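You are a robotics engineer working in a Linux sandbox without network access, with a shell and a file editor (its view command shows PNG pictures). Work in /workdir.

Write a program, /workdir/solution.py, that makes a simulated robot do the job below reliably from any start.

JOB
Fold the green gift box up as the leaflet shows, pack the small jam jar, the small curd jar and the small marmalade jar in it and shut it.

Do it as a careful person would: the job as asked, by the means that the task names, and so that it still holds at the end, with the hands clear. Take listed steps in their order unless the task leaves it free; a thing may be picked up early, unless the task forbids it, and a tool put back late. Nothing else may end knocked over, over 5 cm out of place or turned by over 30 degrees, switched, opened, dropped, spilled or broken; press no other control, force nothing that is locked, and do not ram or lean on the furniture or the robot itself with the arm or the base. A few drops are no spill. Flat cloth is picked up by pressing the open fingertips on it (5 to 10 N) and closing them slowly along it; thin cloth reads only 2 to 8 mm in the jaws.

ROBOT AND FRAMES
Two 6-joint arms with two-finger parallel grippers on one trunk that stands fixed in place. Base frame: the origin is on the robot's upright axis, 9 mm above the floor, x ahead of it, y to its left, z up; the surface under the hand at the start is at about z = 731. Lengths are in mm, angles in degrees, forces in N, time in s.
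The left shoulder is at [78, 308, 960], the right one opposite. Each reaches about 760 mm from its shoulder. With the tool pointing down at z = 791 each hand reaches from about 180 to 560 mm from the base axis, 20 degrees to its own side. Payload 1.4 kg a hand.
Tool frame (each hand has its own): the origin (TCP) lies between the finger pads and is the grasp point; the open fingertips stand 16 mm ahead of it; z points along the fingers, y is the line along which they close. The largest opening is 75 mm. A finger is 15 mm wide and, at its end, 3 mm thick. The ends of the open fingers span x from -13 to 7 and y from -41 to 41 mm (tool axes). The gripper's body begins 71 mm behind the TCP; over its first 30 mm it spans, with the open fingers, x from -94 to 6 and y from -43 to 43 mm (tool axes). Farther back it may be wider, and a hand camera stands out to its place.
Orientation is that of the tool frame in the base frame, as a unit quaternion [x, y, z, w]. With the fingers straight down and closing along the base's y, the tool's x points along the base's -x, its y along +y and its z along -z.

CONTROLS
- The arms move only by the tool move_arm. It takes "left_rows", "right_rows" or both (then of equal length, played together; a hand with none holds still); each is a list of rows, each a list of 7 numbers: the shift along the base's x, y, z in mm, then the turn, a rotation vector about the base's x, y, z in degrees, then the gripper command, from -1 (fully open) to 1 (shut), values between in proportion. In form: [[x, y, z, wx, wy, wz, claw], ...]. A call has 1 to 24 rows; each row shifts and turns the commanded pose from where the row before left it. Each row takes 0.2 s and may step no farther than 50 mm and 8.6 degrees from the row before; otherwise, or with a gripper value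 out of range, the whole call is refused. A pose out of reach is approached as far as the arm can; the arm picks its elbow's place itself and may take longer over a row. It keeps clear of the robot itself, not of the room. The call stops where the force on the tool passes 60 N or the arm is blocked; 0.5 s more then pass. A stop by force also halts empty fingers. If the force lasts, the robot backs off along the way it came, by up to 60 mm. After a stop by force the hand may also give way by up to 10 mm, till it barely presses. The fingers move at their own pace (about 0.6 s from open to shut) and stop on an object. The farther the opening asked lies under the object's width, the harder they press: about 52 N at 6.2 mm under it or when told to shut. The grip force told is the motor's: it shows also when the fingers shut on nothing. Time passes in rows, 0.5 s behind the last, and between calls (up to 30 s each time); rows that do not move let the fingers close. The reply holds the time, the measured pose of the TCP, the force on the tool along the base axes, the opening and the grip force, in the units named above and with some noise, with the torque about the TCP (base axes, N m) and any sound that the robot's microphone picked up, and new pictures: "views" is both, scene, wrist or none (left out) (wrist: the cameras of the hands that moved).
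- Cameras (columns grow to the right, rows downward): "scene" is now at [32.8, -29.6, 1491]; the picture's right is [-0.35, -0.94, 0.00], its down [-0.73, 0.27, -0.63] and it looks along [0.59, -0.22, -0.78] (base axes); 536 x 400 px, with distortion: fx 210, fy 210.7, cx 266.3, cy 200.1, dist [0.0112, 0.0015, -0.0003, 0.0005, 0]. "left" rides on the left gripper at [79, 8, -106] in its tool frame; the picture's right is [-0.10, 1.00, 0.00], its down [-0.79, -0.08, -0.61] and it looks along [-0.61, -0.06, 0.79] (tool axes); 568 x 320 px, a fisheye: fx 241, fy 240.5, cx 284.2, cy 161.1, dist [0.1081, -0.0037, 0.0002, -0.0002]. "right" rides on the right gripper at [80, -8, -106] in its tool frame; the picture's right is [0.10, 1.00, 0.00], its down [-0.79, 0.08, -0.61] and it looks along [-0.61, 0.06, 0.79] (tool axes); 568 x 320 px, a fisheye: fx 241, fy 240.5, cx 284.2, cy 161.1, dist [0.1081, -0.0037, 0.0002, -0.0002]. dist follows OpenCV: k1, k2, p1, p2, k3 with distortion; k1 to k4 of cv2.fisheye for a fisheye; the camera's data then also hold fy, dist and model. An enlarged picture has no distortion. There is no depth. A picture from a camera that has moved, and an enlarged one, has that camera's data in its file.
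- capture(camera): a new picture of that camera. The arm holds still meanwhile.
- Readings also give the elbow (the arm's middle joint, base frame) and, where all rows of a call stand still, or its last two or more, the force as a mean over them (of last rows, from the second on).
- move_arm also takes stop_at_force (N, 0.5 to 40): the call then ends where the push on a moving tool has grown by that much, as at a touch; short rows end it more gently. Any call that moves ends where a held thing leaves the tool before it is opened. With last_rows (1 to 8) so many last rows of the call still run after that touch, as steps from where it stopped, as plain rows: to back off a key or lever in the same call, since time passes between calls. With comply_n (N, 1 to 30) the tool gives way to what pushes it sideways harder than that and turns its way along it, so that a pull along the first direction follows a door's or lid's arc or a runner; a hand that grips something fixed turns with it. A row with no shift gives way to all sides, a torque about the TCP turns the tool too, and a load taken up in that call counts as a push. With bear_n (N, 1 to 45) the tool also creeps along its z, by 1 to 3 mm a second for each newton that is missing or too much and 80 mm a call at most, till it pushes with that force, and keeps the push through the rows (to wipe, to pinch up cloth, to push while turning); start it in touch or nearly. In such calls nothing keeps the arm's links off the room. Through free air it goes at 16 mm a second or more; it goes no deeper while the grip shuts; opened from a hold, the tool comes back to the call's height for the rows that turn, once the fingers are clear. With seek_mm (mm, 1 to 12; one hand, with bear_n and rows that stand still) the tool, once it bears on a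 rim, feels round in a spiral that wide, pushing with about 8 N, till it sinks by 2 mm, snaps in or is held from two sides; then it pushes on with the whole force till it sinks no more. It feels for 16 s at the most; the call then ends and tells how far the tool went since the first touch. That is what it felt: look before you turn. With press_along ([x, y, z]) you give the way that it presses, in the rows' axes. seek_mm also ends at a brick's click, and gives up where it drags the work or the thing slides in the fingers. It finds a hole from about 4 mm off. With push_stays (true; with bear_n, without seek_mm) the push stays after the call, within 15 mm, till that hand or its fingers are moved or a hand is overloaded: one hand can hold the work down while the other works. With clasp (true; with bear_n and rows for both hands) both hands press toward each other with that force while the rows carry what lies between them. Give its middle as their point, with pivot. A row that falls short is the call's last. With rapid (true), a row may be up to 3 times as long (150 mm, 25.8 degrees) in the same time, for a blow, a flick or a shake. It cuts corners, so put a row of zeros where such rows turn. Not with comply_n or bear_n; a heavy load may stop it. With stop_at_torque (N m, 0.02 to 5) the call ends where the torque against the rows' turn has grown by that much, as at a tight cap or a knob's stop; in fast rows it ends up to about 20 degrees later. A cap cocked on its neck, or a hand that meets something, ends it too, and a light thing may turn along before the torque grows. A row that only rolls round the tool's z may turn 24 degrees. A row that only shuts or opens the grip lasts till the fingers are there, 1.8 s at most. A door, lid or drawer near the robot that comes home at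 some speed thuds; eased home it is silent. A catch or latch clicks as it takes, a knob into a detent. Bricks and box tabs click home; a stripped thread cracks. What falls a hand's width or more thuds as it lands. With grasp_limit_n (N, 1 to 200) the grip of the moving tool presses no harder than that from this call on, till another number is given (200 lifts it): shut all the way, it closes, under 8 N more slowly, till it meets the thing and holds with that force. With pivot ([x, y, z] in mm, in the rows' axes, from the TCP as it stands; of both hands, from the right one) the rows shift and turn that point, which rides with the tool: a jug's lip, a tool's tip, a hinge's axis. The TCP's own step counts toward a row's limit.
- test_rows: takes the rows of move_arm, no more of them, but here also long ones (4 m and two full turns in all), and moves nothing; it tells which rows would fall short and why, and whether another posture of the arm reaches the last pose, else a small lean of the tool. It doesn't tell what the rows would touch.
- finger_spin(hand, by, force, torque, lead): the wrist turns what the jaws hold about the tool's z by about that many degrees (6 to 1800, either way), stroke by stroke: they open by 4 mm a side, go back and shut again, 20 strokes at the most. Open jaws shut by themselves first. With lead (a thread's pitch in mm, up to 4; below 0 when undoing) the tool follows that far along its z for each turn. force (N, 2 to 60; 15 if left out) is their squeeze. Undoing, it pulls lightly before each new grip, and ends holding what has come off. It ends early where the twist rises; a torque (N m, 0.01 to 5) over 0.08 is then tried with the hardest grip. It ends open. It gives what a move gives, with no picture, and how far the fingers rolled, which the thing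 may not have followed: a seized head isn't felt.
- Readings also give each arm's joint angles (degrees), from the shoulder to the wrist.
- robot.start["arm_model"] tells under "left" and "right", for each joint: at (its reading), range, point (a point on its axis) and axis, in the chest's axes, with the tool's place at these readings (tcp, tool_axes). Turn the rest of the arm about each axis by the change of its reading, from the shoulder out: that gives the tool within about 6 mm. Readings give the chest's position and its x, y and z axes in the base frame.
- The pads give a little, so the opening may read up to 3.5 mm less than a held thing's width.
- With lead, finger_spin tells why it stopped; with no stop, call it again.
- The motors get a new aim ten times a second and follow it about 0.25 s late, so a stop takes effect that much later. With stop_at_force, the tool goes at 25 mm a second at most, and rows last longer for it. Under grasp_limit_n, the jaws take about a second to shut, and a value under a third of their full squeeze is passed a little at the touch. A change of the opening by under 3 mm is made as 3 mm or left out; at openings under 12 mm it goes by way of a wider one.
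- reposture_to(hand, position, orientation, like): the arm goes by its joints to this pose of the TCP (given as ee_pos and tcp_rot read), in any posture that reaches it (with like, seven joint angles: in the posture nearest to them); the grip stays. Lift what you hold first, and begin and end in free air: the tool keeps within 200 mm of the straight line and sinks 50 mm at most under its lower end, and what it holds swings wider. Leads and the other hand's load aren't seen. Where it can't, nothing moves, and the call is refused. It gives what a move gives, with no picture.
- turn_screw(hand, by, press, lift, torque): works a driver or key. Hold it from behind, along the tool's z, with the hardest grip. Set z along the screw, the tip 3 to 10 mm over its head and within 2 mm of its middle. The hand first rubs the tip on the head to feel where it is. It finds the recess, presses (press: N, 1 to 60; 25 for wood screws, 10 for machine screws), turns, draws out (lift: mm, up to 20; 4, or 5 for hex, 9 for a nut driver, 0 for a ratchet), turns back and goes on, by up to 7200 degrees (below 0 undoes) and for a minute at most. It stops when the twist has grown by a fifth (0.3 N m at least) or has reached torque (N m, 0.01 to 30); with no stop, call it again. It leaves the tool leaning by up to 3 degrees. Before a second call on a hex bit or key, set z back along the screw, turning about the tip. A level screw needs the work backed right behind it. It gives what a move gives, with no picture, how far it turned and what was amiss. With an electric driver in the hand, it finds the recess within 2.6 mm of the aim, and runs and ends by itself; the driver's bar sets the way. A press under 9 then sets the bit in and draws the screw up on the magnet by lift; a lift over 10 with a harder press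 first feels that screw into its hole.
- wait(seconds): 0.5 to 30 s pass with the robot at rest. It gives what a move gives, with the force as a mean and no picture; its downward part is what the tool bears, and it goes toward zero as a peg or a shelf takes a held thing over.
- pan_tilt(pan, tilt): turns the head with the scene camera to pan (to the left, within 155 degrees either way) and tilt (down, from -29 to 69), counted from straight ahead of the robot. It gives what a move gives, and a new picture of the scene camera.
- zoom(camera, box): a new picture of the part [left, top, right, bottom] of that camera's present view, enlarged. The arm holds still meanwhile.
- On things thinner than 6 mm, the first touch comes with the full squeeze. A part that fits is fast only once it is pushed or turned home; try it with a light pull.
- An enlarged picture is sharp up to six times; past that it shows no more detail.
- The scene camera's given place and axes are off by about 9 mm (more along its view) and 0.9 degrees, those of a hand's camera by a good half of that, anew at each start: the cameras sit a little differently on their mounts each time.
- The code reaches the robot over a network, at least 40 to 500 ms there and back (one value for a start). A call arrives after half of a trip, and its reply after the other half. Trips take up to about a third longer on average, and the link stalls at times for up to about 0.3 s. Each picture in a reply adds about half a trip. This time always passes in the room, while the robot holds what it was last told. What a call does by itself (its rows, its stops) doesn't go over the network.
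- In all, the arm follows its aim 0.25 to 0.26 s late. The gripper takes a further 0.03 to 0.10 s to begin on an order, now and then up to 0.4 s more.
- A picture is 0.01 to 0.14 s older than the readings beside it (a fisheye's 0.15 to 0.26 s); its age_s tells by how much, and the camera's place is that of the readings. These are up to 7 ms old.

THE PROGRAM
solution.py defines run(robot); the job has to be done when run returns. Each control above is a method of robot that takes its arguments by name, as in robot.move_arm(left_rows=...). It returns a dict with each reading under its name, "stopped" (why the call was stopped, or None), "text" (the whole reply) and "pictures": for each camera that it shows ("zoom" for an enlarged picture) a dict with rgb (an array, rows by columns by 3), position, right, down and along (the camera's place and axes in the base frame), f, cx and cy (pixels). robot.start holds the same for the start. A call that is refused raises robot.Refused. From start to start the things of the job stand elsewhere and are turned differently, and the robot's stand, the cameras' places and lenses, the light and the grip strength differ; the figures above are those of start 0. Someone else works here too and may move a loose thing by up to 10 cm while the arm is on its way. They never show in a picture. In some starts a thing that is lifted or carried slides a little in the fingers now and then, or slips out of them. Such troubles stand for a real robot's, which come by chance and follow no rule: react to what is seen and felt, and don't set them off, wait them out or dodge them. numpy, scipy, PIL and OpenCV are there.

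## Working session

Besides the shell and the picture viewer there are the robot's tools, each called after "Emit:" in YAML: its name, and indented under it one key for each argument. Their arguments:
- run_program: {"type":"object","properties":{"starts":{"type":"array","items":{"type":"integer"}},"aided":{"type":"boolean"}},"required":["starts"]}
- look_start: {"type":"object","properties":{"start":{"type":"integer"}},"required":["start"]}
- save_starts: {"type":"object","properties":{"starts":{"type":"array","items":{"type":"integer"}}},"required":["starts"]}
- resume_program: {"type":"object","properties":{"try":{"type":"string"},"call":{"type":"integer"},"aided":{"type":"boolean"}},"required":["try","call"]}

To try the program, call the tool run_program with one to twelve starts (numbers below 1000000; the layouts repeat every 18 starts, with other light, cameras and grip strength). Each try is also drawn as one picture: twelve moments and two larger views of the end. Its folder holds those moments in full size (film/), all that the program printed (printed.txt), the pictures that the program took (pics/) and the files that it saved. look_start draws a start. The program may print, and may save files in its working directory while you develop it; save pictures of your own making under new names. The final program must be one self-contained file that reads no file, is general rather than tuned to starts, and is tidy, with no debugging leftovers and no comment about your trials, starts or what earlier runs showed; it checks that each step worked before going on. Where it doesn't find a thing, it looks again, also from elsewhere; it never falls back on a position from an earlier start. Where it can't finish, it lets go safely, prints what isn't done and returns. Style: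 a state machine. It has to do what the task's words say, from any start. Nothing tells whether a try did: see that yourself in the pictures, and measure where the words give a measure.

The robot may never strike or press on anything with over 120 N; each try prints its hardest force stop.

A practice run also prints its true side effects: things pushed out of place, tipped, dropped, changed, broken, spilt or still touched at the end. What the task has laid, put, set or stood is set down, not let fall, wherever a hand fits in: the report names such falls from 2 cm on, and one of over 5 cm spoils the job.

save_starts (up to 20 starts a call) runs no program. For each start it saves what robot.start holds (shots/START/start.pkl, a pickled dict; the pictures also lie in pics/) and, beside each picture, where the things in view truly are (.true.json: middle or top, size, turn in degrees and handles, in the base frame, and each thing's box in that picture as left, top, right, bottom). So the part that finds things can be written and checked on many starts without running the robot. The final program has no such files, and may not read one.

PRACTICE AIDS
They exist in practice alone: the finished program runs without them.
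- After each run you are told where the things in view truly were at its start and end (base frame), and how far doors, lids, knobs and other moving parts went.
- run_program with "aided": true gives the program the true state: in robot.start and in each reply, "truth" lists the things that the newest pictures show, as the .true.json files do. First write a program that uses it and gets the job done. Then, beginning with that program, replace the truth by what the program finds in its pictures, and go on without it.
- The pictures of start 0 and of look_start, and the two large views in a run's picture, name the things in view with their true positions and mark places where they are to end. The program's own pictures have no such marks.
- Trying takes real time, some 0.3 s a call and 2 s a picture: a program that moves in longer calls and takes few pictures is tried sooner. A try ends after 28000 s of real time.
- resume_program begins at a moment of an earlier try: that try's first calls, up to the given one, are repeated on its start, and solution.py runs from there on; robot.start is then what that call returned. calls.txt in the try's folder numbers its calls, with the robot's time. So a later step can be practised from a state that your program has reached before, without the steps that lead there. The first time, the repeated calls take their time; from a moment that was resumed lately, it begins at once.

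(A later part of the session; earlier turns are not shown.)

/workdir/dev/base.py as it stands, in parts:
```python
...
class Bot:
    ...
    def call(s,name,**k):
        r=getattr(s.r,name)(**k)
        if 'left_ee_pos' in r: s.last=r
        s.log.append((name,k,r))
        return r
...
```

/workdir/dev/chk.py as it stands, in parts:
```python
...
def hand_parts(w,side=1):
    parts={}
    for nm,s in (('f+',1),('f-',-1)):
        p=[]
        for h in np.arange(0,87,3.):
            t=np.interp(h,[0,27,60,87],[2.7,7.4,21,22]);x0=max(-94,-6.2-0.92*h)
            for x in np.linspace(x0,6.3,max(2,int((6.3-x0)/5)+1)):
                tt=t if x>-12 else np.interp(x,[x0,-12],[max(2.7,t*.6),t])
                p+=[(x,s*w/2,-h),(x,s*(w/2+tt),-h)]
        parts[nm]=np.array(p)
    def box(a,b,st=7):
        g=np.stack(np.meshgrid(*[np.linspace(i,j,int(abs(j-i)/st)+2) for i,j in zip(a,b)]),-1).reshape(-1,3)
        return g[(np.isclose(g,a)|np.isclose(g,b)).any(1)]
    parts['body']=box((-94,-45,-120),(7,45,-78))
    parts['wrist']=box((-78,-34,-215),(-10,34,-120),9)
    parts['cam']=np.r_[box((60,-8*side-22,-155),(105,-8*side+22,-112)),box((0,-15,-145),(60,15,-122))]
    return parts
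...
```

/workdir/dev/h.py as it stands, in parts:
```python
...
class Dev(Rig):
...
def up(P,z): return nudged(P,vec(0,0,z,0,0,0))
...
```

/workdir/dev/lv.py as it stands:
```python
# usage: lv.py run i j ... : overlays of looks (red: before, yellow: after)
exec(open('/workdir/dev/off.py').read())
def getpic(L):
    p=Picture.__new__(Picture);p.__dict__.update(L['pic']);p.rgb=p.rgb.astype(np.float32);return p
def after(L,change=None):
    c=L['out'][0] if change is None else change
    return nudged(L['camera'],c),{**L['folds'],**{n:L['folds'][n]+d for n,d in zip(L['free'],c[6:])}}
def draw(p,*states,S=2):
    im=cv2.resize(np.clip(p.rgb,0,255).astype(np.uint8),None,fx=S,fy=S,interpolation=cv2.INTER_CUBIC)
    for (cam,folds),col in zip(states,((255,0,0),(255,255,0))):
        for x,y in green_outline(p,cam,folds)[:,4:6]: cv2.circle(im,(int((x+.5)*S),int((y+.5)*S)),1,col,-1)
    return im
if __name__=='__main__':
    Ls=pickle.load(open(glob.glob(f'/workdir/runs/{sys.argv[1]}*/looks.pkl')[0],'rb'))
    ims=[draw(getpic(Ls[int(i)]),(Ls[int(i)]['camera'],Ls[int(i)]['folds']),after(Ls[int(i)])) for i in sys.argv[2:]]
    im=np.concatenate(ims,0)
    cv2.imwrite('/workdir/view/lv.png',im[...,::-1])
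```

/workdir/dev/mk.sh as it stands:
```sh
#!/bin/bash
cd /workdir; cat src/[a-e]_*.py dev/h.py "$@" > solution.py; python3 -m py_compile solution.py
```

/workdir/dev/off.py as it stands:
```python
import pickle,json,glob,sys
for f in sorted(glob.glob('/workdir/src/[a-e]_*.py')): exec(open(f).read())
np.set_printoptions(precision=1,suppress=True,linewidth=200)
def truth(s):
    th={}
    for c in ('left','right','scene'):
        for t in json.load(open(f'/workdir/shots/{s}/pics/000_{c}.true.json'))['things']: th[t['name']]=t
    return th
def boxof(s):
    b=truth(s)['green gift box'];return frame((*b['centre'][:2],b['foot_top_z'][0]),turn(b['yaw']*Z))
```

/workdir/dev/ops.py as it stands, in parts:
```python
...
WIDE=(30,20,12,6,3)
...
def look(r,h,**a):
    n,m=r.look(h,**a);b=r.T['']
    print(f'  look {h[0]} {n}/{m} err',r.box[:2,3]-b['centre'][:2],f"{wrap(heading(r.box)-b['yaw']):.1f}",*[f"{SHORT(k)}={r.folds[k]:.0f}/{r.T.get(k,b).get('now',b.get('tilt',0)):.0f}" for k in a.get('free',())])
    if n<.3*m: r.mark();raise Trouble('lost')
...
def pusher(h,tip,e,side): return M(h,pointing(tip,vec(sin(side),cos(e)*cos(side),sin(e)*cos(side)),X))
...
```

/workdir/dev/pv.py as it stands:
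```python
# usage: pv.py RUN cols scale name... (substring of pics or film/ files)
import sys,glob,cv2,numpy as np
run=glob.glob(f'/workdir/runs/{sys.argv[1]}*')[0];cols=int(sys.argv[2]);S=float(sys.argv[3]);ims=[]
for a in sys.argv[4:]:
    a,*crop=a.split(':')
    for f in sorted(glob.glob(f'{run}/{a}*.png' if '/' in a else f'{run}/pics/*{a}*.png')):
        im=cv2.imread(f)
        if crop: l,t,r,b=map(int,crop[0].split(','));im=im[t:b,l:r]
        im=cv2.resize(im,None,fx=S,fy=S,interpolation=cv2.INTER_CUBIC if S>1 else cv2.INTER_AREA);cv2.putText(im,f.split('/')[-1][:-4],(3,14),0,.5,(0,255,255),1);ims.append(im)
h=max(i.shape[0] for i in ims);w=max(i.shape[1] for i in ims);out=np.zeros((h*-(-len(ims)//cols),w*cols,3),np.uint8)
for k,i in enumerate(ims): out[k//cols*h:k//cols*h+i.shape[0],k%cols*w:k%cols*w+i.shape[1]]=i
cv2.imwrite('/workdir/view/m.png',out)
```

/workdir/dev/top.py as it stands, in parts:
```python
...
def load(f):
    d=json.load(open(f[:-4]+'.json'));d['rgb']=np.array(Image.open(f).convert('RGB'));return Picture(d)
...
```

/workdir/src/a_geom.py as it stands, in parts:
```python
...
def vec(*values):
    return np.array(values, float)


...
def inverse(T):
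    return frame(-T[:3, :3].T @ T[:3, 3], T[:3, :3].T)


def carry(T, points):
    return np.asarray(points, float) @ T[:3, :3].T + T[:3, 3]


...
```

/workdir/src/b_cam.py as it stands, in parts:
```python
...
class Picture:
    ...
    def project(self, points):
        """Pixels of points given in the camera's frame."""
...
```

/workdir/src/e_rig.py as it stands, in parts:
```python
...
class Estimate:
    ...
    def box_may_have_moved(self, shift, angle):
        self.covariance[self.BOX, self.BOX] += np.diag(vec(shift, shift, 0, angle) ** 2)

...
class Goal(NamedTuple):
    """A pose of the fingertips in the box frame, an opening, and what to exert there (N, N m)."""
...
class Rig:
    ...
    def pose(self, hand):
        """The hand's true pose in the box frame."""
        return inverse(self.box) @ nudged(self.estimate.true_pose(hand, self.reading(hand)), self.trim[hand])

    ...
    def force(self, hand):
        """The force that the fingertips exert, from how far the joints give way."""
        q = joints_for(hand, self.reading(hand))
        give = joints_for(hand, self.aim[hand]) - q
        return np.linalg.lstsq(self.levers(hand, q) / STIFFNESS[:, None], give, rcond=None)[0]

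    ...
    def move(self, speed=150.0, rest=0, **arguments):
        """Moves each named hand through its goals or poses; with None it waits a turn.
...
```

Emit:
resume_program:
  try: "050_start10"
  call: 144
  aided: true

```text
start 10: the program crashed; ended at 218 s after 5 calls; force stops 1, the hardest at 60 N; side effects: preserves box is still touched; picture: runs/052_start10/film.png
truly, at the start (base frame, mm): green gift box middle [378.0, 13.0, 750.0], turned -66.0 degrees; small jam jar middle [547.0, 221.0, 768.0], turned -179.0 degrees; green gift box inside top [381.0, 14.0, 751.0], turned -66.0 degrees; small curd jar middle [448.0, 307.0, 768.0], turned 30.0 degrees; small marmalade jar middle [609.0, -188.0, 768.0], turned 60.0 degrees; green gift box right front ear middle [350.0, -124.0, 750.0], turned to -0.0 degrees (shut 90.0, open 0.0); green gift box front wall middle [302.0, -22.0, 750.0], turned to 0.0 degrees (shut 90.0, open 0.0); green gift box right outer wall middle [429.0, -101.0, 750.0], turned to -0.0 degrees (shut 90.0, open 0.0); green gift box right wall top middle [444.0, -133.0, 750.0], turned to -0.0 degrees (shut 90.0, open 0.0); green gift box right inner wall middle [458.0, -164.0, 750.0], turned to -0.0 degrees (shut 90.0, open 0.0); green gift box right back ear middle [498.0, -56.0, 750.0], turned to 0.0 degrees (shut 90.0, open 0.0); green gift box left front ear middle [257.0, 81.0, 750.0], turned to -0.0 degrees (shut 90.0, open 0.0); green gift box back wall middle [454.0, 47.0, 750.0], turned to -0.0 degrees (shut 90.0, open 0.0); green gift box left outer wall middle [326.0, 126.0, 750.0], turned to -0.0 degrees (shut 90.0, open 0.0); green gift box left wall top middle [312.0, 158.0, 750.0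], turned to -0.0 degrees (shut 90.0, open 0.0); green gift box left back ear middle [406.0, 149.0, 750.0], turned to 0.0 degrees (shut 90.0, open 0.0)
truly, at the end (base frame, mm): green gift box middle [392.0, 5.0, 750.0], turned -172.0 degrees; small jam jar middle [500.0, 449.0, 768.0], turned -150.0 degrees; green gift box inside top [393.0, 1.0, 751.0], turned -172.0 degrees; small marmalade jar middle [460.0, -416.0, 768.0], turned -8.0 degrees; green gift box front wall middle [384.0, 66.0, 779.0], turned to 71.9 degrees (shut 90.0, open 0.0); green gift box back wall middle [404.0, -77.0, 750.0], turned to -0.0 degrees (shut 90.0, open 0.0); green gift box right front ear middle [272.0, 50.0, 778.0], turned to -0.8 degrees (shut 90.0, open 0.0); green gift box left back ear middle [515.0, -60.0, 750.0], turned to 0.4 degrees (shut 90.0, open 0.0); green gift box right outer wall middle [268.0, -12.0, 750.0], turned to 0.4 degrees (shut 90.0, open 0.0); green gift box left outer wall middle [516.0, 22.0, 750.0], turned to 0.0 degrees (shut 90.0, open 0.0); green gift box left front ear middle [495.0, 81.0, 778.0], turned to -0.8 degrees (shut 90.0, open 0.0); green gift box lid middle [415.0, -158.0, 750.0], turned to 0.4 degrees (shut 90.0, open 0.0); green gift box right back ear middle [292.0, -91.0, 750.0], turned to 0.1 degrees (shut 90.0, open 0.0); green gift box right wall top middle [234.0, -17.0, 750.0], turned to -0.1 degrees (shut 90.0, open 0.0); green gift box left wall top middle [551.0, 27.0, 750.0], turned to 0.0 degrees (shut 90.0, open 0.0); green gift box left lid wing middle [519.0, -143.0, 750.0], turned to -0.1 degrees (shut 90.0, open 0.0)
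truly, parts that move: green gift box right front ear turns from 90 (shut) to 0 (open) degrees: -0 at the start, -12.9 to 0.2 on the way, -0.8 at the end; green gift box front wall turns from 90 (shut) to 0 (open) degrees: 0 at the start, 0 to 141.2 on the way, 71.9 at the end; green gift box right outer wall turns from 90 (shut) to 0 (open) degrees: -0 at the start, -0 to 0.4 on the way, 0.4 at the end; green gift box right wall top turns from 90 (shut) to 0 (open) degrees: -0 at the start, -0.1 to -0 on the way, -0.1 at the end; green gift box right inner wall turns from 90 (shut) to 0 (open) degrees: -0 at the start, -0 to -0 on the way, -0 at the end; green gift box right back ear turns from 90 (shut) to 0 (open) degrees: 0 at the start, 0 to 0.1 on the way, 0.1 at the end; green gift box left front ear turns from 90 (shut) to 0 (open) degrees: -0 at the start, -12.9 to 0.1 on the way, -0.8 at the end; green gift box back wall turns from 90 (shut) to 0 (open) degrees: -0 at the start, -0 to -0 on the way, -0 at the end
  ! 149 stopped in row 3 (left hand): the force on the tool passed its limit at 60 N (the readings are from after the stop); the commanded pose is now the measured one stops so far: 1, the hardest at 60 N | stopped in row 3 (left hand): the force on the tool passed its limit at 60 N (the readings are from after the stop); the commanded pose is now the measured one
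Traceback (most recent call last):
  File "solution.py", line 933, in run
    raise_back(r,'right')
    ~~~~~~~~~~^^^^^^^^^^^
  File "solution.py", line 919, in raise_back
    lift_off(r,h);r.rep('left alone',o,cam=o);r.mark()
    ~~~~~~~~^^^^^
  File "solution.py", line 901, in lift_off
    P=r.pose(h);r.move(**{h:[P,up(P,20)]},speed=60);r.move(**{h:up(P,z)})
                                                    ~~~~~~^^^^^^^^^^^^^^^
  File "solution.py", line 769, in move
    return Rig.move(s,**a)
           ~~~~~~~~^^^^^^^
  File "solution.py", line 688, in move
    raise Trouble(f"a move was stopped: {reply['stopped'] or 'out of reach'}")
<run_path>.Trouble: a move was stopped: stopped in row 3 (left hand): the force on the tool passed its limit at 60 N (the readings are from after the stop); the commanded pose is now the measured one
```

```bash
cd /workdir && cat > /tmp/t3.py <<'E'
exec(open('/workdir/dev/chk.py').read())
exec(open('/workdir/dev/lv.py').read().split("if __name__")[0].split('\n',2)[2])
Ls=pickle.load(open('runs/050_start10/looks.pkl','rb'));L=Ls[0];p=getpic(L);cam,folds=after(L)
S=pickle.load(open('runs/050_start10/states.pkl','rb'))[144]
P=S['goal']['right'][0].copy();P[:3,3]=(-26,39,4)
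K=4;im=cv2.resize(np.clip(p.rgb*1.6,0,255).astype(np.uint8),None,fx=K,fy=K,interpolation=cv2.INTER_CUBIC)
def boxe(a,b):
    c=np.array([[x,y,z] for x in (a[0],b[0]) for y in (a[1],b[1]) for z in (a[2],b[2])]);return [(c[i],c[j]) for i in range(8) for j in range(i) if bin(i^j).count('1')==1]
for (a,b),col in ((((-94,-45,-120),(7,45,-78)),(255,0,0)),(((-78,-34,-215),(-10,34,-120)),(255,255,0)),(((60,-30,-155),(105,14,-112)),(0,255,255))):
    for e in boxe(a,b):
        px=p.project(carry(inverse(cam)@P,np.linspace(*e,8)));cv2.polylines(im,[((px+.5)*K).astype(np.int32)],False,col,1)
im2=cv2.resize(np.clip(cv2.imread('runs/051_start10/pics/178_left.png')[:250,:300]*1.6,0,255).astype(np.uint8),None,fx=3,fy=3,interpolation=cv2.INTER_CUBIC)
cv2.imwrite('view/a.png',np.concatenate([im[:750,:1100,::-1],im2],1))
E
python3 /tmp/t3.py; python3 dev/pv.py 052 2 1.5 film/10:150,50,450,250 film/11:150,50,450,250; ls runs/052_start10/film; cat runs/052_start10/calls.txt | tail -5
```

```text
00_198s.png
01_198s.png
02_198s.png
03_209s.png
04_209s.png
05_209s.png
06_209s.png
07_209s.png
08_209s.png
09_218s.png
10_218s.png
11_218s.png
145 208.8 s move_arm
146 210.6 s move_arm
147 212.8 s move_arm
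148 216.0 s move_arm
149 217.5 s move_arm
```

View /workdir/view/a.png

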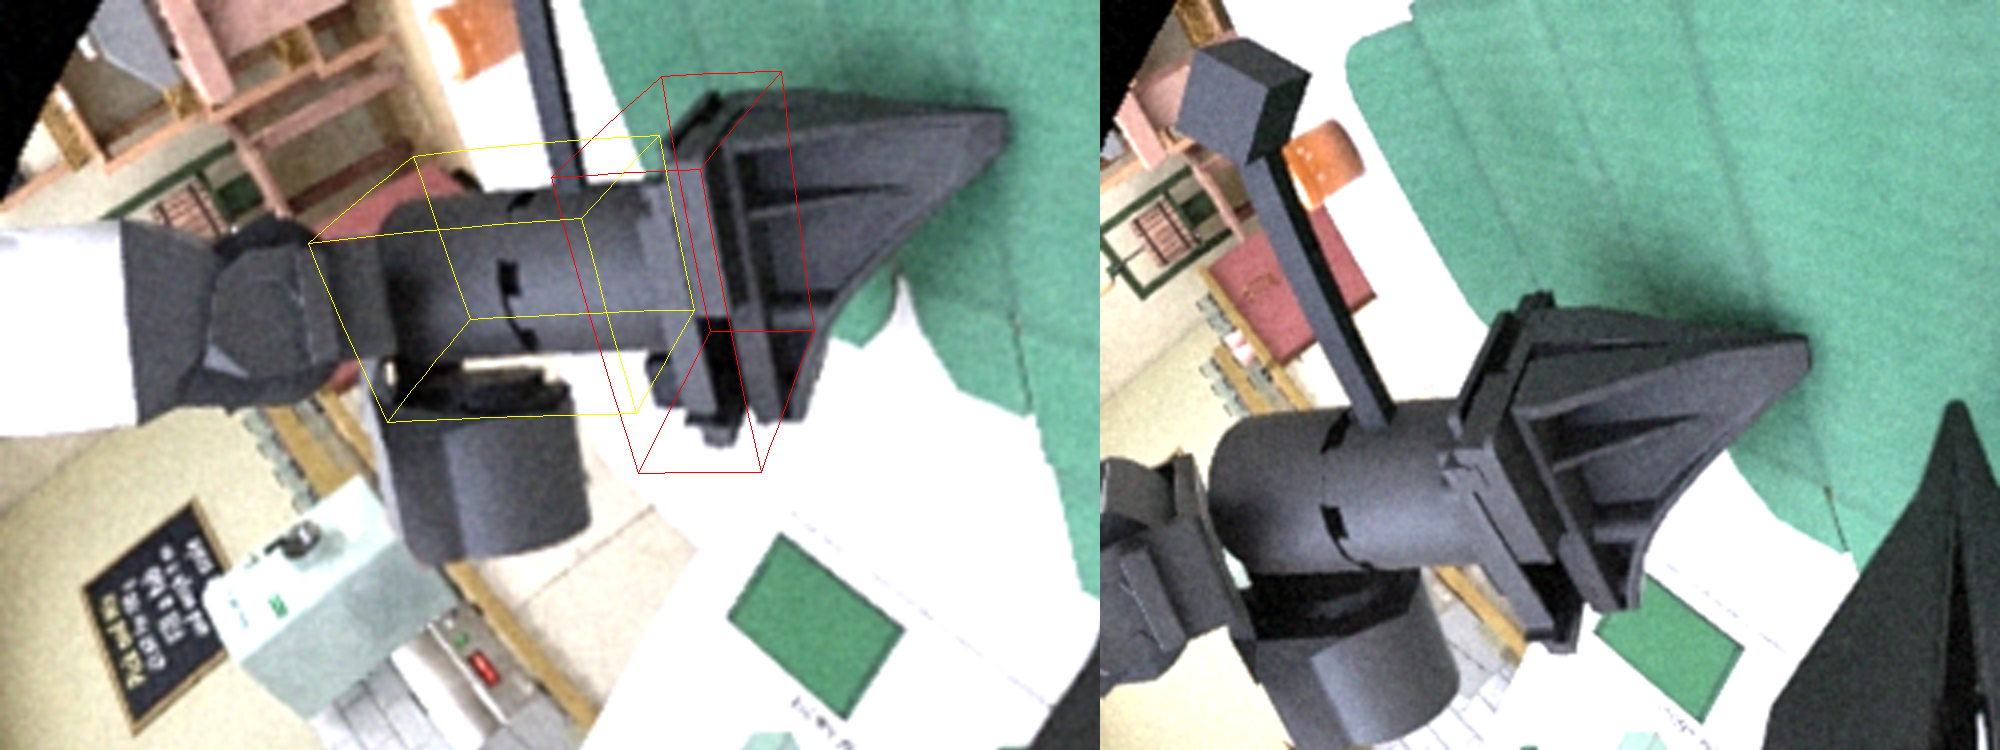

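```bash
cd /workdir && python3 - <<'E'
s=open('dev/chk.py').read()
s=s.replace("parts['wrist']=box((-78,-34,-215),(-10,34,-120),9)","parts['wrist']=np.r_[box((-74,-30,-270),(-14,30,-110),9),box((-138,-28,-205),(-78,28,-130),9)]")
s=s.replace("box((-94,-45,-120),(7,45,-78))","box((-94,-44,-112),(7,44,-84))")
s=s.replace("np.r_[box((60,-8*side-22,-155),(105,-8*side+22,-112)),box((0,-15,-145),(60,15,-122))]","np.r_[box((68,-8*side-15,-152),(106,-8*side+15,-113)),box((-14,-12,-138),(68,12,-124))]")
open('dev/chk.py','w').write(s)
E
cat > dev/e31.py <<'E'
def run(robot):
    r=Dev(robot,('050_start10',144));h='right';o='left';u=0
    def rep(t):
        r.call('capture',camera=o);b=r.T[''];print(t,r.pose(h)[:3,3],r.force(h).round(),b['centre'],b['yaw'],b['tilt']);return b['tilt']
    G=r.goal[h];rep('now')
    r.move(**{h:[G.pose,up(G.pose,25)]},speed=60);rep('up')
    r.move(**{h:Goal(up(G.pose,25),25)},rest=2);t=rep('opened')
    for e in (60,90,110):
        if t: r.move(**{h:pusher(h,vec(-30,25,29),e,20)});t=rep(f'e{e}')
    if t: return
    r.estimate.box_may_have_moved(8,3);look(r,o,reaches=WIDE)
    for e,f,w in ((42,12,0),(42,17,0),(42,22,0),(42,30,0),(60,22,0),(60,32,0),(88,35,0)):
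        P=pusher(h,vec(-20,15,4),e,20)
        r.move(**{h:Goal(up(P,14),w)});r.move(**{h:Goal(P,push=-2*Z)},speed=30);r.move(**{h:Goal(P,push=-f*Z)},speed=100,rest=10)
        r.move(**{h:[P,up(P,25)]},speed=60)
        if rep(f'e{e} f{f}'):
            r.move(**{h:Goal(up(P,25),25)},rest=2)
            if rep('opened'): return
        r.estimate.box_may_have_moved(8,3);look(r,o,reaches=WIDE)
E
dev/mk.sh dev/ops.py dev/e31.py
```

```text
(no output)
```

Emit:
resume_program:
  try: "050_start10"
  call: 144
  aided: true

```text
start 10: the program ran to its end; ended at 297 s after 48 calls; force stops 0; side effects: none; picture: runs/053_start10/film.png
truly, at the start (base frame, mm): green gift box middle [378.0, 13.0, 750.0], turned -66.0 degrees; small jam jar middle [547.0, 221.0, 768.0], turned -179.0 degrees; green gift box inside top [381.0, 14.0, 751.0], turned -66.0 degrees; small curd jar middle [448.0, 307.0, 768.0], turned 30.0 degrees; small marmalade jar middle [609.0, -188.0, 768.0], turned 60.0 degrees; green gift box right front ear middle [350.0, -124.0, 750.0], turned to -0.0 degrees (shut 90.0, open 0.0); green gift box front wall middle [302.0, -22.0, 750.0], turned to 0.0 degrees (shut 90.0, open 0.0); green gift box right outer wall middle [429.0, -101.0, 750.0], turned to -0.0 degrees (shut 90.0, open 0.0); green gift box right wall top middle [444.0, -133.0, 750.0], turned to -0.0 degrees (shut 90.0, open 0.0); green gift box right inner wall middle [458.0, -164.0, 750.0], turned to -0.0 degrees (shut 90.0, open 0.0); green gift box right back ear middle [498.0, -56.0, 750.0], turned to 0.0 degrees (shut 90.0, open 0.0); green gift box left front ear middle [257.0, 81.0, 750.0], turned to -0.0 degrees (shut 90.0, open 0.0);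 green gift box back wall middle [454.0, 47.0, 750.0], turned to -0.0 degrees (shut 90.0, open 0.0); green gift box left outer wall middle [326.0, 126.0, 750.0], turned to -0.0 degrees (shut 90.0, open 0.0); green gift box left wall top middle [312.0, 158.0, 750.0], turned to -0.0 degrees (shut 90.0, open 0.0); green gift box left back ear middle [406.0, 149.0, 750.0], turned to 0.0 degrees (shut 90.0, open 0.0)
truly, at the end (base frame, mm): green gift box middle [393.0, 16.0, 750.0], turned -170.0 degrees; small jam jar middle [500.0, 449.0, 768.0], turned -150.0 degrees; green gift box inside top [393.0, 12.0, 751.0], turned -170.0 degrees; small curd jar middle [418.0, 444.0, 768.0], turned 31.0 degrees; small marmalade jar middle [460.0, -416.0, 768.0], turned -8.0 degrees; green gift box front wall middle [382.0, 75.0, 780.0], turned to 73.5 degrees (shut 90.0, open 0.0); green gift box back wall middle [407.0, -66.0, 750.0], turned to -0.0 degrees (shut 90.0, open 0.0); green gift box left outer wall middle [516.0, 38.0, 750.0], turned to 0.0 degrees (shut 90.0, open 0.0); green gift box left front ear middle [493.0, 95.0, 778.0], turned to -0.8 degrees (shut 90.0, open 0.0); green gift box left back ear middle [518.0, -45.0, 750.0], turned to 1.1 degrees (shut 90.0, open 0.0); green gift box right outer wall middle [270.0, -6.0, 750.0], turned to 0.0 degrees (shut 90.0, open 0.0); green gift box right front ear middle [271.0, 55.0, 778.0], turned to -0.9 degrees (shut 90.0, open 0.0); green gift box right back ear middle [296.0, -85.0, 750.0], turned to 0.1 degrees (shut 90.0, open 0.0); green gift box left wall top middle [550.0, 44.0, 750.0], turned to 0.4 degrees (shut 90.0, open 0.0); green gift box lid middle [422.0, -146.0, 750.0], turned to 0.2 degrees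 (shut 90.0, open 0.0); green gift box right wall top middle [235.0, -13.0, 750.0], turned to -0.6 degrees (shut 90.0, open 0.0)
truly, parts that move: green gift box right front ear turns from 90 (shut) to 0 (open) degrees: -0 at the start, -12.9 to 0.2 on the way, -0.9 at the end; green gift box front wall turns from 90 (shut) to 0 (open) degrees: 0 at the start, 0 to 141.2 on the way, 73.5 at the end; green gift box right outer wall turns from 90 (shut) to 0 (open) degrees: -0 at the start, -0 to 0.7 on the way, 0 at the end; green gift box right wall top turns from 90 (shut) to 0 (open) degrees: -0 at the start, -0.6 to -0 on the way, -0.6 at the end; green gift box right inner wall turns from 90 (shut) to 0 (open) degrees: -0 at the start, -0 to -0 on the way, -0 at the end; green gift box right back ear turns from 90 (shut) to 0 (open) degrees: 0 at the start, 0 to 0.1 on the way, 0.1 at the end; green gift box left front ear turns from 90 (shut) to 0 (open) degrees: -0 at the start, -12.9 to 0.1 on the way, -0.8 at the end; green gift box back wall turns from 90 (shut) to 0 (open) degrees: -0 at the start, -0 to 0.1 on the way, -0 at the end
now [-24.2  39.8  -0.2] [  1.  -1. -22.] [393.0, 10.0, 750.0] -170.0 0
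up [-25.1  34.   30.2] [1. 2. 1.] [393.0, 14.0, 750.0] -170.0 0
opened [-24.5  34.4  30. ] [1. 2. 1.] [393.0, 14.0, 750.0] -170.0 0
  look l 208/224 err [ 2.4 -0.1] 0.2
e42 f12 [-17.   11.8  30.4] [1. 2. 1.] [393.0, 14.0, 750.0] -170.0 0
  look l 207/230 err [2.6 0.2] 0.2
e42 f17 [-18.5  11.5  30.5] [1. 2. 1.] [394.0, 14.0, 750.0] -170.0 0
  look l 210/238 err [1.4 0.5] 0.2
e42 f22 [-18.   11.5  30.6] [1. 2. 1.] [393.0, 15.0, 750.0] -170.0 0
  look l 198/219 err [1.6 0.7] 0.2
e42 f30 [-16.8  13.6  30.1] [1. 1. 0.] [391.0, 14.0, 750.0] -170.0 0
  look l 203/225 err [1.8 1.1] -0.2
e60 f22 [-18.3  11.7  30.5] [1. 1. 1.] [392.0, 15.0, 750.0] -170.0 0
  look l 208/227 err [1.8 0.9] -0.2
e60 f32 [-20.3  12.   31.5] [0. 1. 1.] [393.0, 16.0, 750.0] -170.0 0
  look l 185/201 err [0.9 0.7] -0.2
e88 f35 [-19.5  12.   31.2] [-0.  0.  1.] [393.0, 16.0, 750.0] -170.0 0
  look l 164/189 err [2.1 0.6] -0.2
```

```bash
cd /workdir && ls -la . src dev && wc -l src/* dev/*.py && cat src/a_geom.py
```

```text
.:
total 88
drwxr-xr-x 10 agent agent  4096 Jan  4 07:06 .
drwxr-xr-x 22 root  root   4096 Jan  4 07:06 ..
drwxr-xr-x  2 agent agent  4096 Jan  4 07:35 __pycache__
drwxr-xr-x  2 agent agent  4096 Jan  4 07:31 dev
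drwxr-xr-x  2 agent agent  4096 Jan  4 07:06 pics
drwxr-xr-x 56 agent agent  4096 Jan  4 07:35 runs
drwxr-xr-x 20 agent agent  4096 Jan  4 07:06 shots
-rw-r--r--  1 agent agent 46737 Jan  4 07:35 solution.py
drwxr-xr-x  2 agent agent  4096 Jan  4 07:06 src
drwxr-xr-x  3 agent agent  4096 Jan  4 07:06 start0
drwxr-xr-x  2 agent agent  4096 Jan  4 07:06 view

dev:
total 4460
drwxr-xr-x  2 agent agent    4096 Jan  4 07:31 .
drwxr-xr-x 10 agent agent    4096 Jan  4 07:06 ..
-rw-r--r--  1 agent agent    2585 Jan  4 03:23 base.py
-rw-r--r--  1 agent agent   82165 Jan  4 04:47 body.pkl
-rw-r--r--  1 agent agent  251946 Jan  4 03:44 cal.pkl
-rw-r--r--  1 agent agent    1017 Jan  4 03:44 cal1.py
-rw-r--r--  1 agent agent    1411 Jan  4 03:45 cal2.py
-rw-r--r--  1 agent agent    3513 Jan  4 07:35 chk.py
-rw-r--r--  1 agent agent    4384 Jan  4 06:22 d_see_old.py
-rw-r--r--  1 agent agent    4145 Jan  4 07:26 dry.py
-rw-r--r--  1 agent agent     841 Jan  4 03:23 e1.py
-rw-r--r--  1 agent agent    1126 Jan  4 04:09 e10.py
-rw-r--r--  1 agent agent    1128 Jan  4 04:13 e11.py
-rw-r--r--  1 agent agent     766 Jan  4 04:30 e12.py
-rw-r--r--  1 agent agent     582 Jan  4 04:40 e13.py
-rw-r--r--  1 agent agent     707 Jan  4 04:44 e14.py
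-rw-r--r--  1 agent agent     887 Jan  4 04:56 e15.py
-rw-r--r--  1 agent agent    1460 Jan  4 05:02 e16.py
-rw-r--r--  1 agent agent    1234 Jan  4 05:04 e17.py
-rw-r--r--  1 agent agent    2074 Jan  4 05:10 e18.py
-rw-r--r--  1 agent agent     211 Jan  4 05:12 e19.py
-rw-r--r--  1 agent agent     825 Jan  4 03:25 e2.py
-rw-r--r--  1 agent agent    1118 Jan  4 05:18 e20.py
-rw-r--r--  1 agent agent     248 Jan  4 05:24 e21.py
-rw-r--r--  1 agent agent     233 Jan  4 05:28 e22.py
-rw-r--r--  1 agent agent    1275 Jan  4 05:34 e23.py
-rw-r--r--  1 agent agent     403 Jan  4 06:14 e24.py
-rw-r--r--  1 agent agent     884 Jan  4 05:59 e25.py
-rw-r--r--  1 agent agent    1173 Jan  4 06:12 e26.py
-rw-r--r--  1 agent agent     120 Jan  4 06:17 e27.py
-rw-r--r--  1 agent agent     841 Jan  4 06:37 e28.py
-rw-r--r--  1 agent agent     406 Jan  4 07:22 e29.py
-rw-r--r--  1 agent agent    1845 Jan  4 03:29 e3.py
-rw-r--r--  1 agent agent      79 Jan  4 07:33 e30.py
-rw-r--r--  1 agent agent    1045 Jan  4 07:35 e31.py
-rw-r--r--  1 agent agent     975 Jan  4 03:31 e4.py
-rw-r--r--  1 agent agent    1011 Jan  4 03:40 e5.py
-rw-r--r--  1 agent agent     849 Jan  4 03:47 e6.py
-rw-r--r--  1 agent agent    1171 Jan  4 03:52 e7.py
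-rw-r--r--  1 agent agent    1176 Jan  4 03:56 e8.py
-rw-r--r--  1 agent agent     794 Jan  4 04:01 e9.py
-rw-r--r--  1 agent agent     996 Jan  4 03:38 fing.py
-rw-r--r--  1 agent agent    2961 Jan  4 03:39 fing2.py
-rw-r--r--  1 agent agent    1152 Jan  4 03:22 geo0.py
-rw-r--r--  1 agent agent    1333 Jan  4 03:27 gr.py
-rw-r--r--  1 agent agent    4100 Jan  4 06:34 h.py
-rw-r--r--  1 agent agent     647 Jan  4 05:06 kid.py
-rw-r--r--  1 agent agent     221 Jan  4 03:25 ll.py
-rw-r--r--  1 agent agent    1032 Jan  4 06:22 lv.py
-rwxr-xr-x  1 agent agent     107 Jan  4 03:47 mk.sh
-rw-r--r--  1 agent agent     827 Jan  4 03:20 montage.py
-rw-r--r--  1 agent agent     464 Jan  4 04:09 off.py
-rw-r--r--  1 agent agent    8659 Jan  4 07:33 ops.py
-rw-r--r--  1 agent agent    7130 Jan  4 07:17 ops_old.py
-rw-r--r--  1 agent agent 3937628 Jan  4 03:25 ortho.npy
-rw-r--r--  1 agent agent     738 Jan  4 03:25 ortho.py
-rw-r--r--  1 agent agent    1215 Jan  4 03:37 outl.py
-rw-r--r--  1 agent agent    1467 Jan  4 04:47 probe_an.py
-rw-r--r--  1 agent agent    1053 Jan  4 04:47 probe_an2.py
-rw-r--r--  1 agent agent    1323 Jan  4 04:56 probe_an3.py
-rw-r--r--  1 agent agent     865 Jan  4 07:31 pv.py
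-rw-r--r--  1 agent agent    1474 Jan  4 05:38 sag.py
-rw-r--r--  1 agent agent    1176 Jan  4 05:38 sag2.py
-rw-r--r--  1 agent agent    2778 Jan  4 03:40 sil.py
-rw-r--r--  1 agent agent    1171 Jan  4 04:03 top.py
-rw-r--r--  1 agent agent     890 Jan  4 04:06 top2.py
-rw-r--r--  1 agent agent     870 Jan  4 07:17 top3.py

src:
total 52
drwxr-xr-x  2 agent agent  4096 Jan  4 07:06 .
drwxr-xr-x 10 agent agent  4096 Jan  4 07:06 ..
-rw-r--r--  1 agent agent  4680 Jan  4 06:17 a_geom.py
-rw-r--r--  1 agent agent  4476 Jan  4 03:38 b_cam.py
-rw-r--r--  1 agent agent  5585 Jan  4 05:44 c_arm.py
-rw-r--r--  1 agent agent  6839 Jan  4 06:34 d_see.py
-rw-r--r--  1 agent agent 11353 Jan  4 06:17 e_rig.py
   144 src/a_geom.py
    94 src/b_cam.py
   121 src/c_arm.py
   140 src/d_see.py
   236 src/e_rig.py
    55 dev/base.py
    20 dev/cal1.py
    22 dev/cal2.py
    66 dev/chk.py
    91 dev/d_see_old.py
    67 dev/dry.py
    20 dev/e1.py
    17 dev/e10.py
    20 dev/e11.py
    13 dev/e12.py
    10 dev/e13.py
    14 dev/e14.py
    11 dev/e15.py
    22 dev/e16.py
    24 dev/e17.py
    34 dev/e18.py
     5 dev/e19.py
    20 dev/e2.py
    20 dev/e20.py
     5 dev/e21.py
     5 dev/e22.py
    20 dev/e23.py
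     7 dev/e24.py
    14 dev/e25.py
    17 dev/e26.py
     3 dev/e27.py
    11 dev/e28.py
     8 dev/e29.py
    28 dev/e3.py
     3 dev/e30.py
    19 dev/e31.py
    20 dev/e4.py
    19 dev/e5.py
    12 dev/e6.py
    21 dev/e7.py
    18 dev/e8.py
    14 dev/e9.py
    17 dev/fing.py
    56 dev/fing2.py
    21 dev/geo0.py
    25 dev/gr.py
    70 dev/h.py
    12 dev/kid.py
     4 dev/ll.py
    17 dev/lv.py
    15 dev/montage.py
    10 dev/off.py
   125 dev/ops.py
   103 dev/ops_old.py
    15 dev/ortho.py
    25 dev/outl.py
    23 dev/probe_an.py
    14 dev/probe_an2.py
    19 dev/probe_an3.py
    12 dev/pv.py
    22 dev/sag.py
    21 dev/sag2.py
    48 dev/sil.py
    20 dev/top.py
    20 dev/top2.py
    13 dev/top3.py
  2257 total
import math
from typing import NamedTuple

import cv2
import numpy as np
from scipy.spatial.transform import Rotation

X, Y, Z = np.eye(3)
HANDS = ("left", "right")


class Trouble(Exception):
    """A step didn't go as planned."""


# ---------------------------------------------------------------- frames

def vec(*values):
    return np.array(values, float)


def unit(v):
    return np.asarray(v, float) / np.linalg.norm(v)


def sin(deg):
    return math.sin(math.radians(deg))


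def cos(deg):
    return math.cos(math.radians(deg))


def wrap(deg):
    return (deg + 180.0) % 360.0 - 180.0


def turn(rotation_vector):
    """Rotation matrix of a rotation vector in degrees."""
    return cv2.Rodrigues(np.radians(np.asarray(rotation_vector, float)))[0]


def turn_of(matrix):
    """Rotation vector, in degrees, of a rotation matrix."""
    return np.degrees(Rotation.from_matrix(matrix).as_rotvec())


def frame(place=(0, 0, 0), axes=None):
    T = np.eye(4)
    T[:3, 3] = place
    if axes is not None:
        T[:3, :3] = axes
    return T


def about(point, rotation_vector):
    """The motion that turns space about an axis through the point."""
    R = turn(rotation_vector)
    return frame(point - R @ point, R)


def inverse(T):
    return frame(-T[:3, :3].T @ T[:3, 3], T[:3, :3].T)


def carry(T, points):
    return np.asarray(points, float) @ T[:3, :3].T + T[:3, 3]


def heading(T):
    return math.degrees(math.atan2(T[1, 0], T[0, 0]))


# ---------------------------------------------------------------- the box
# Box frame: origin on the table under the middle of the bottom, x along the
# front wall to its right end, y toward the lid, z up. Outlines are those of
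# the flat blank.

BOARD = 3.0
HALF_X, HALF_Y, WALL = 93.3, 51.5, 63.0
EAR_X, TOP_X, INNER_X, END_X = 90.1, 156.3, 163.1, 224.5
LID_Y, FLAP_Y, END_Y, WING_X = 114.4, 214.3, 270.3, 82.0


def both_halves(half):
    return half + [(-x, y) for x, y in reversed(half)]


def blank_panels():
    """name: (parent, point on the hinge, hinge axis, outline)

    The front wall and the bottom both turn about their common crease, which stays on the table.
    """
    ear = [(EAR_X, 55), (133.5, 55), (137.3, 59), (137.3, 96), (112.7, 110.3), (EAR_X, 111.8)]
    wing = [(WING_X, 117.5), (91, 118.5), (102.3, 123), (109, 127.5), (119, 137), (127.6, 147),
            (136, 159), (136, 187.6), (WING_X, 206.6)]
    inner = [(INNER_X, 48), (END_X, 45.2), (END_X, -45.2), (INNER_X, -48)]
    panels = {
        "bottom": ("table", (0, -HALF_Y), X, both_halves([(HALF_X, -HALF_Y), (HALF_X, HALF_Y)])),
        "front": ("table", (0, -HALF_Y), -X, both_halves(
            [(4.2, -104), (9.4, -108.3), (11.3, -LID_Y), (90.3, -LID_Y), (90.3, -HALF_Y)])),
        "back": ("bottom", (0, HALF_Y), X, both_halves([(90.3, HALF_Y), (90.3, LID_Y)])),
        "lid": ("back", (0, LID_Y), X, both_halves([(82.5, LID_Y), (82.5, FLAP_Y)])),
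        "flap": ("lid", (0, FLAP_Y), X, both_halves(
            [(77.2, FLAP_Y), (77.2, 249), (75.6, 257), (70.7, 264), (64, 268.5), (55, END_Y)])),
    }
    for side, s in (("left", -1), ("right", 1)):
        def add(name, parent, hinge, outline):
            panels[f"{side} {name}"] = (parent, (s * hinge, 0), -s * Y,
                                        [(s * x, y) for x, y in outline])
        add("front ear", "front", EAR_X, [(x, -y) for x, y in ear])
        add("back ear", "back", EAR_X, ear)
        add("wing", "lid", WING_X, wing)
        add("outer", "bottom", HALF_X, [(HALF_X, 52.2), (TOP_X, 52.2), (TOP_X, -52.2), (HALF_X, -52.2)])
        add("top", f"{side} outer", TOP_X, [(TOP_X, 48.2), (INNER_X, 48), (INNER_X, -48), (TOP_X, -48.2)])
        add("inner", f"{side} top", INNER_X, inner)
    return panels


PANELS = blank_panels()


def panel_frames(folds):
    """For each panel, the motion from the flat blank to its folded place."""
    frames = {}
    for name, (parent, point, axis, _) in PANELS.items():
        fold = about(vec(*point, BOARD / 2), axis * folds.get(name, 0.0))
        frames[name] = fold if parent == "table" else frames[parent] @ fold
    return frames


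def along_outline(corners, spacing):
    """Points along a closed outline, and the outline's direction at each."""
    corners = np.asarray(corners, float)
    points, directions = [], []
    for a, b in zip(corners, np.roll(corners, -1, 0)):
        count = max(1, round(np.linalg.norm(b - a) / spacing))
        points += [a + (b - a) * (i + 0.5) / count for i in range(count)]
        directions += [unit(b - a)] * count
    return np.array(points), np.array(directions)


def at_height(points, z):
    return np.column_stack([points, np.full(len(points), z)])
```

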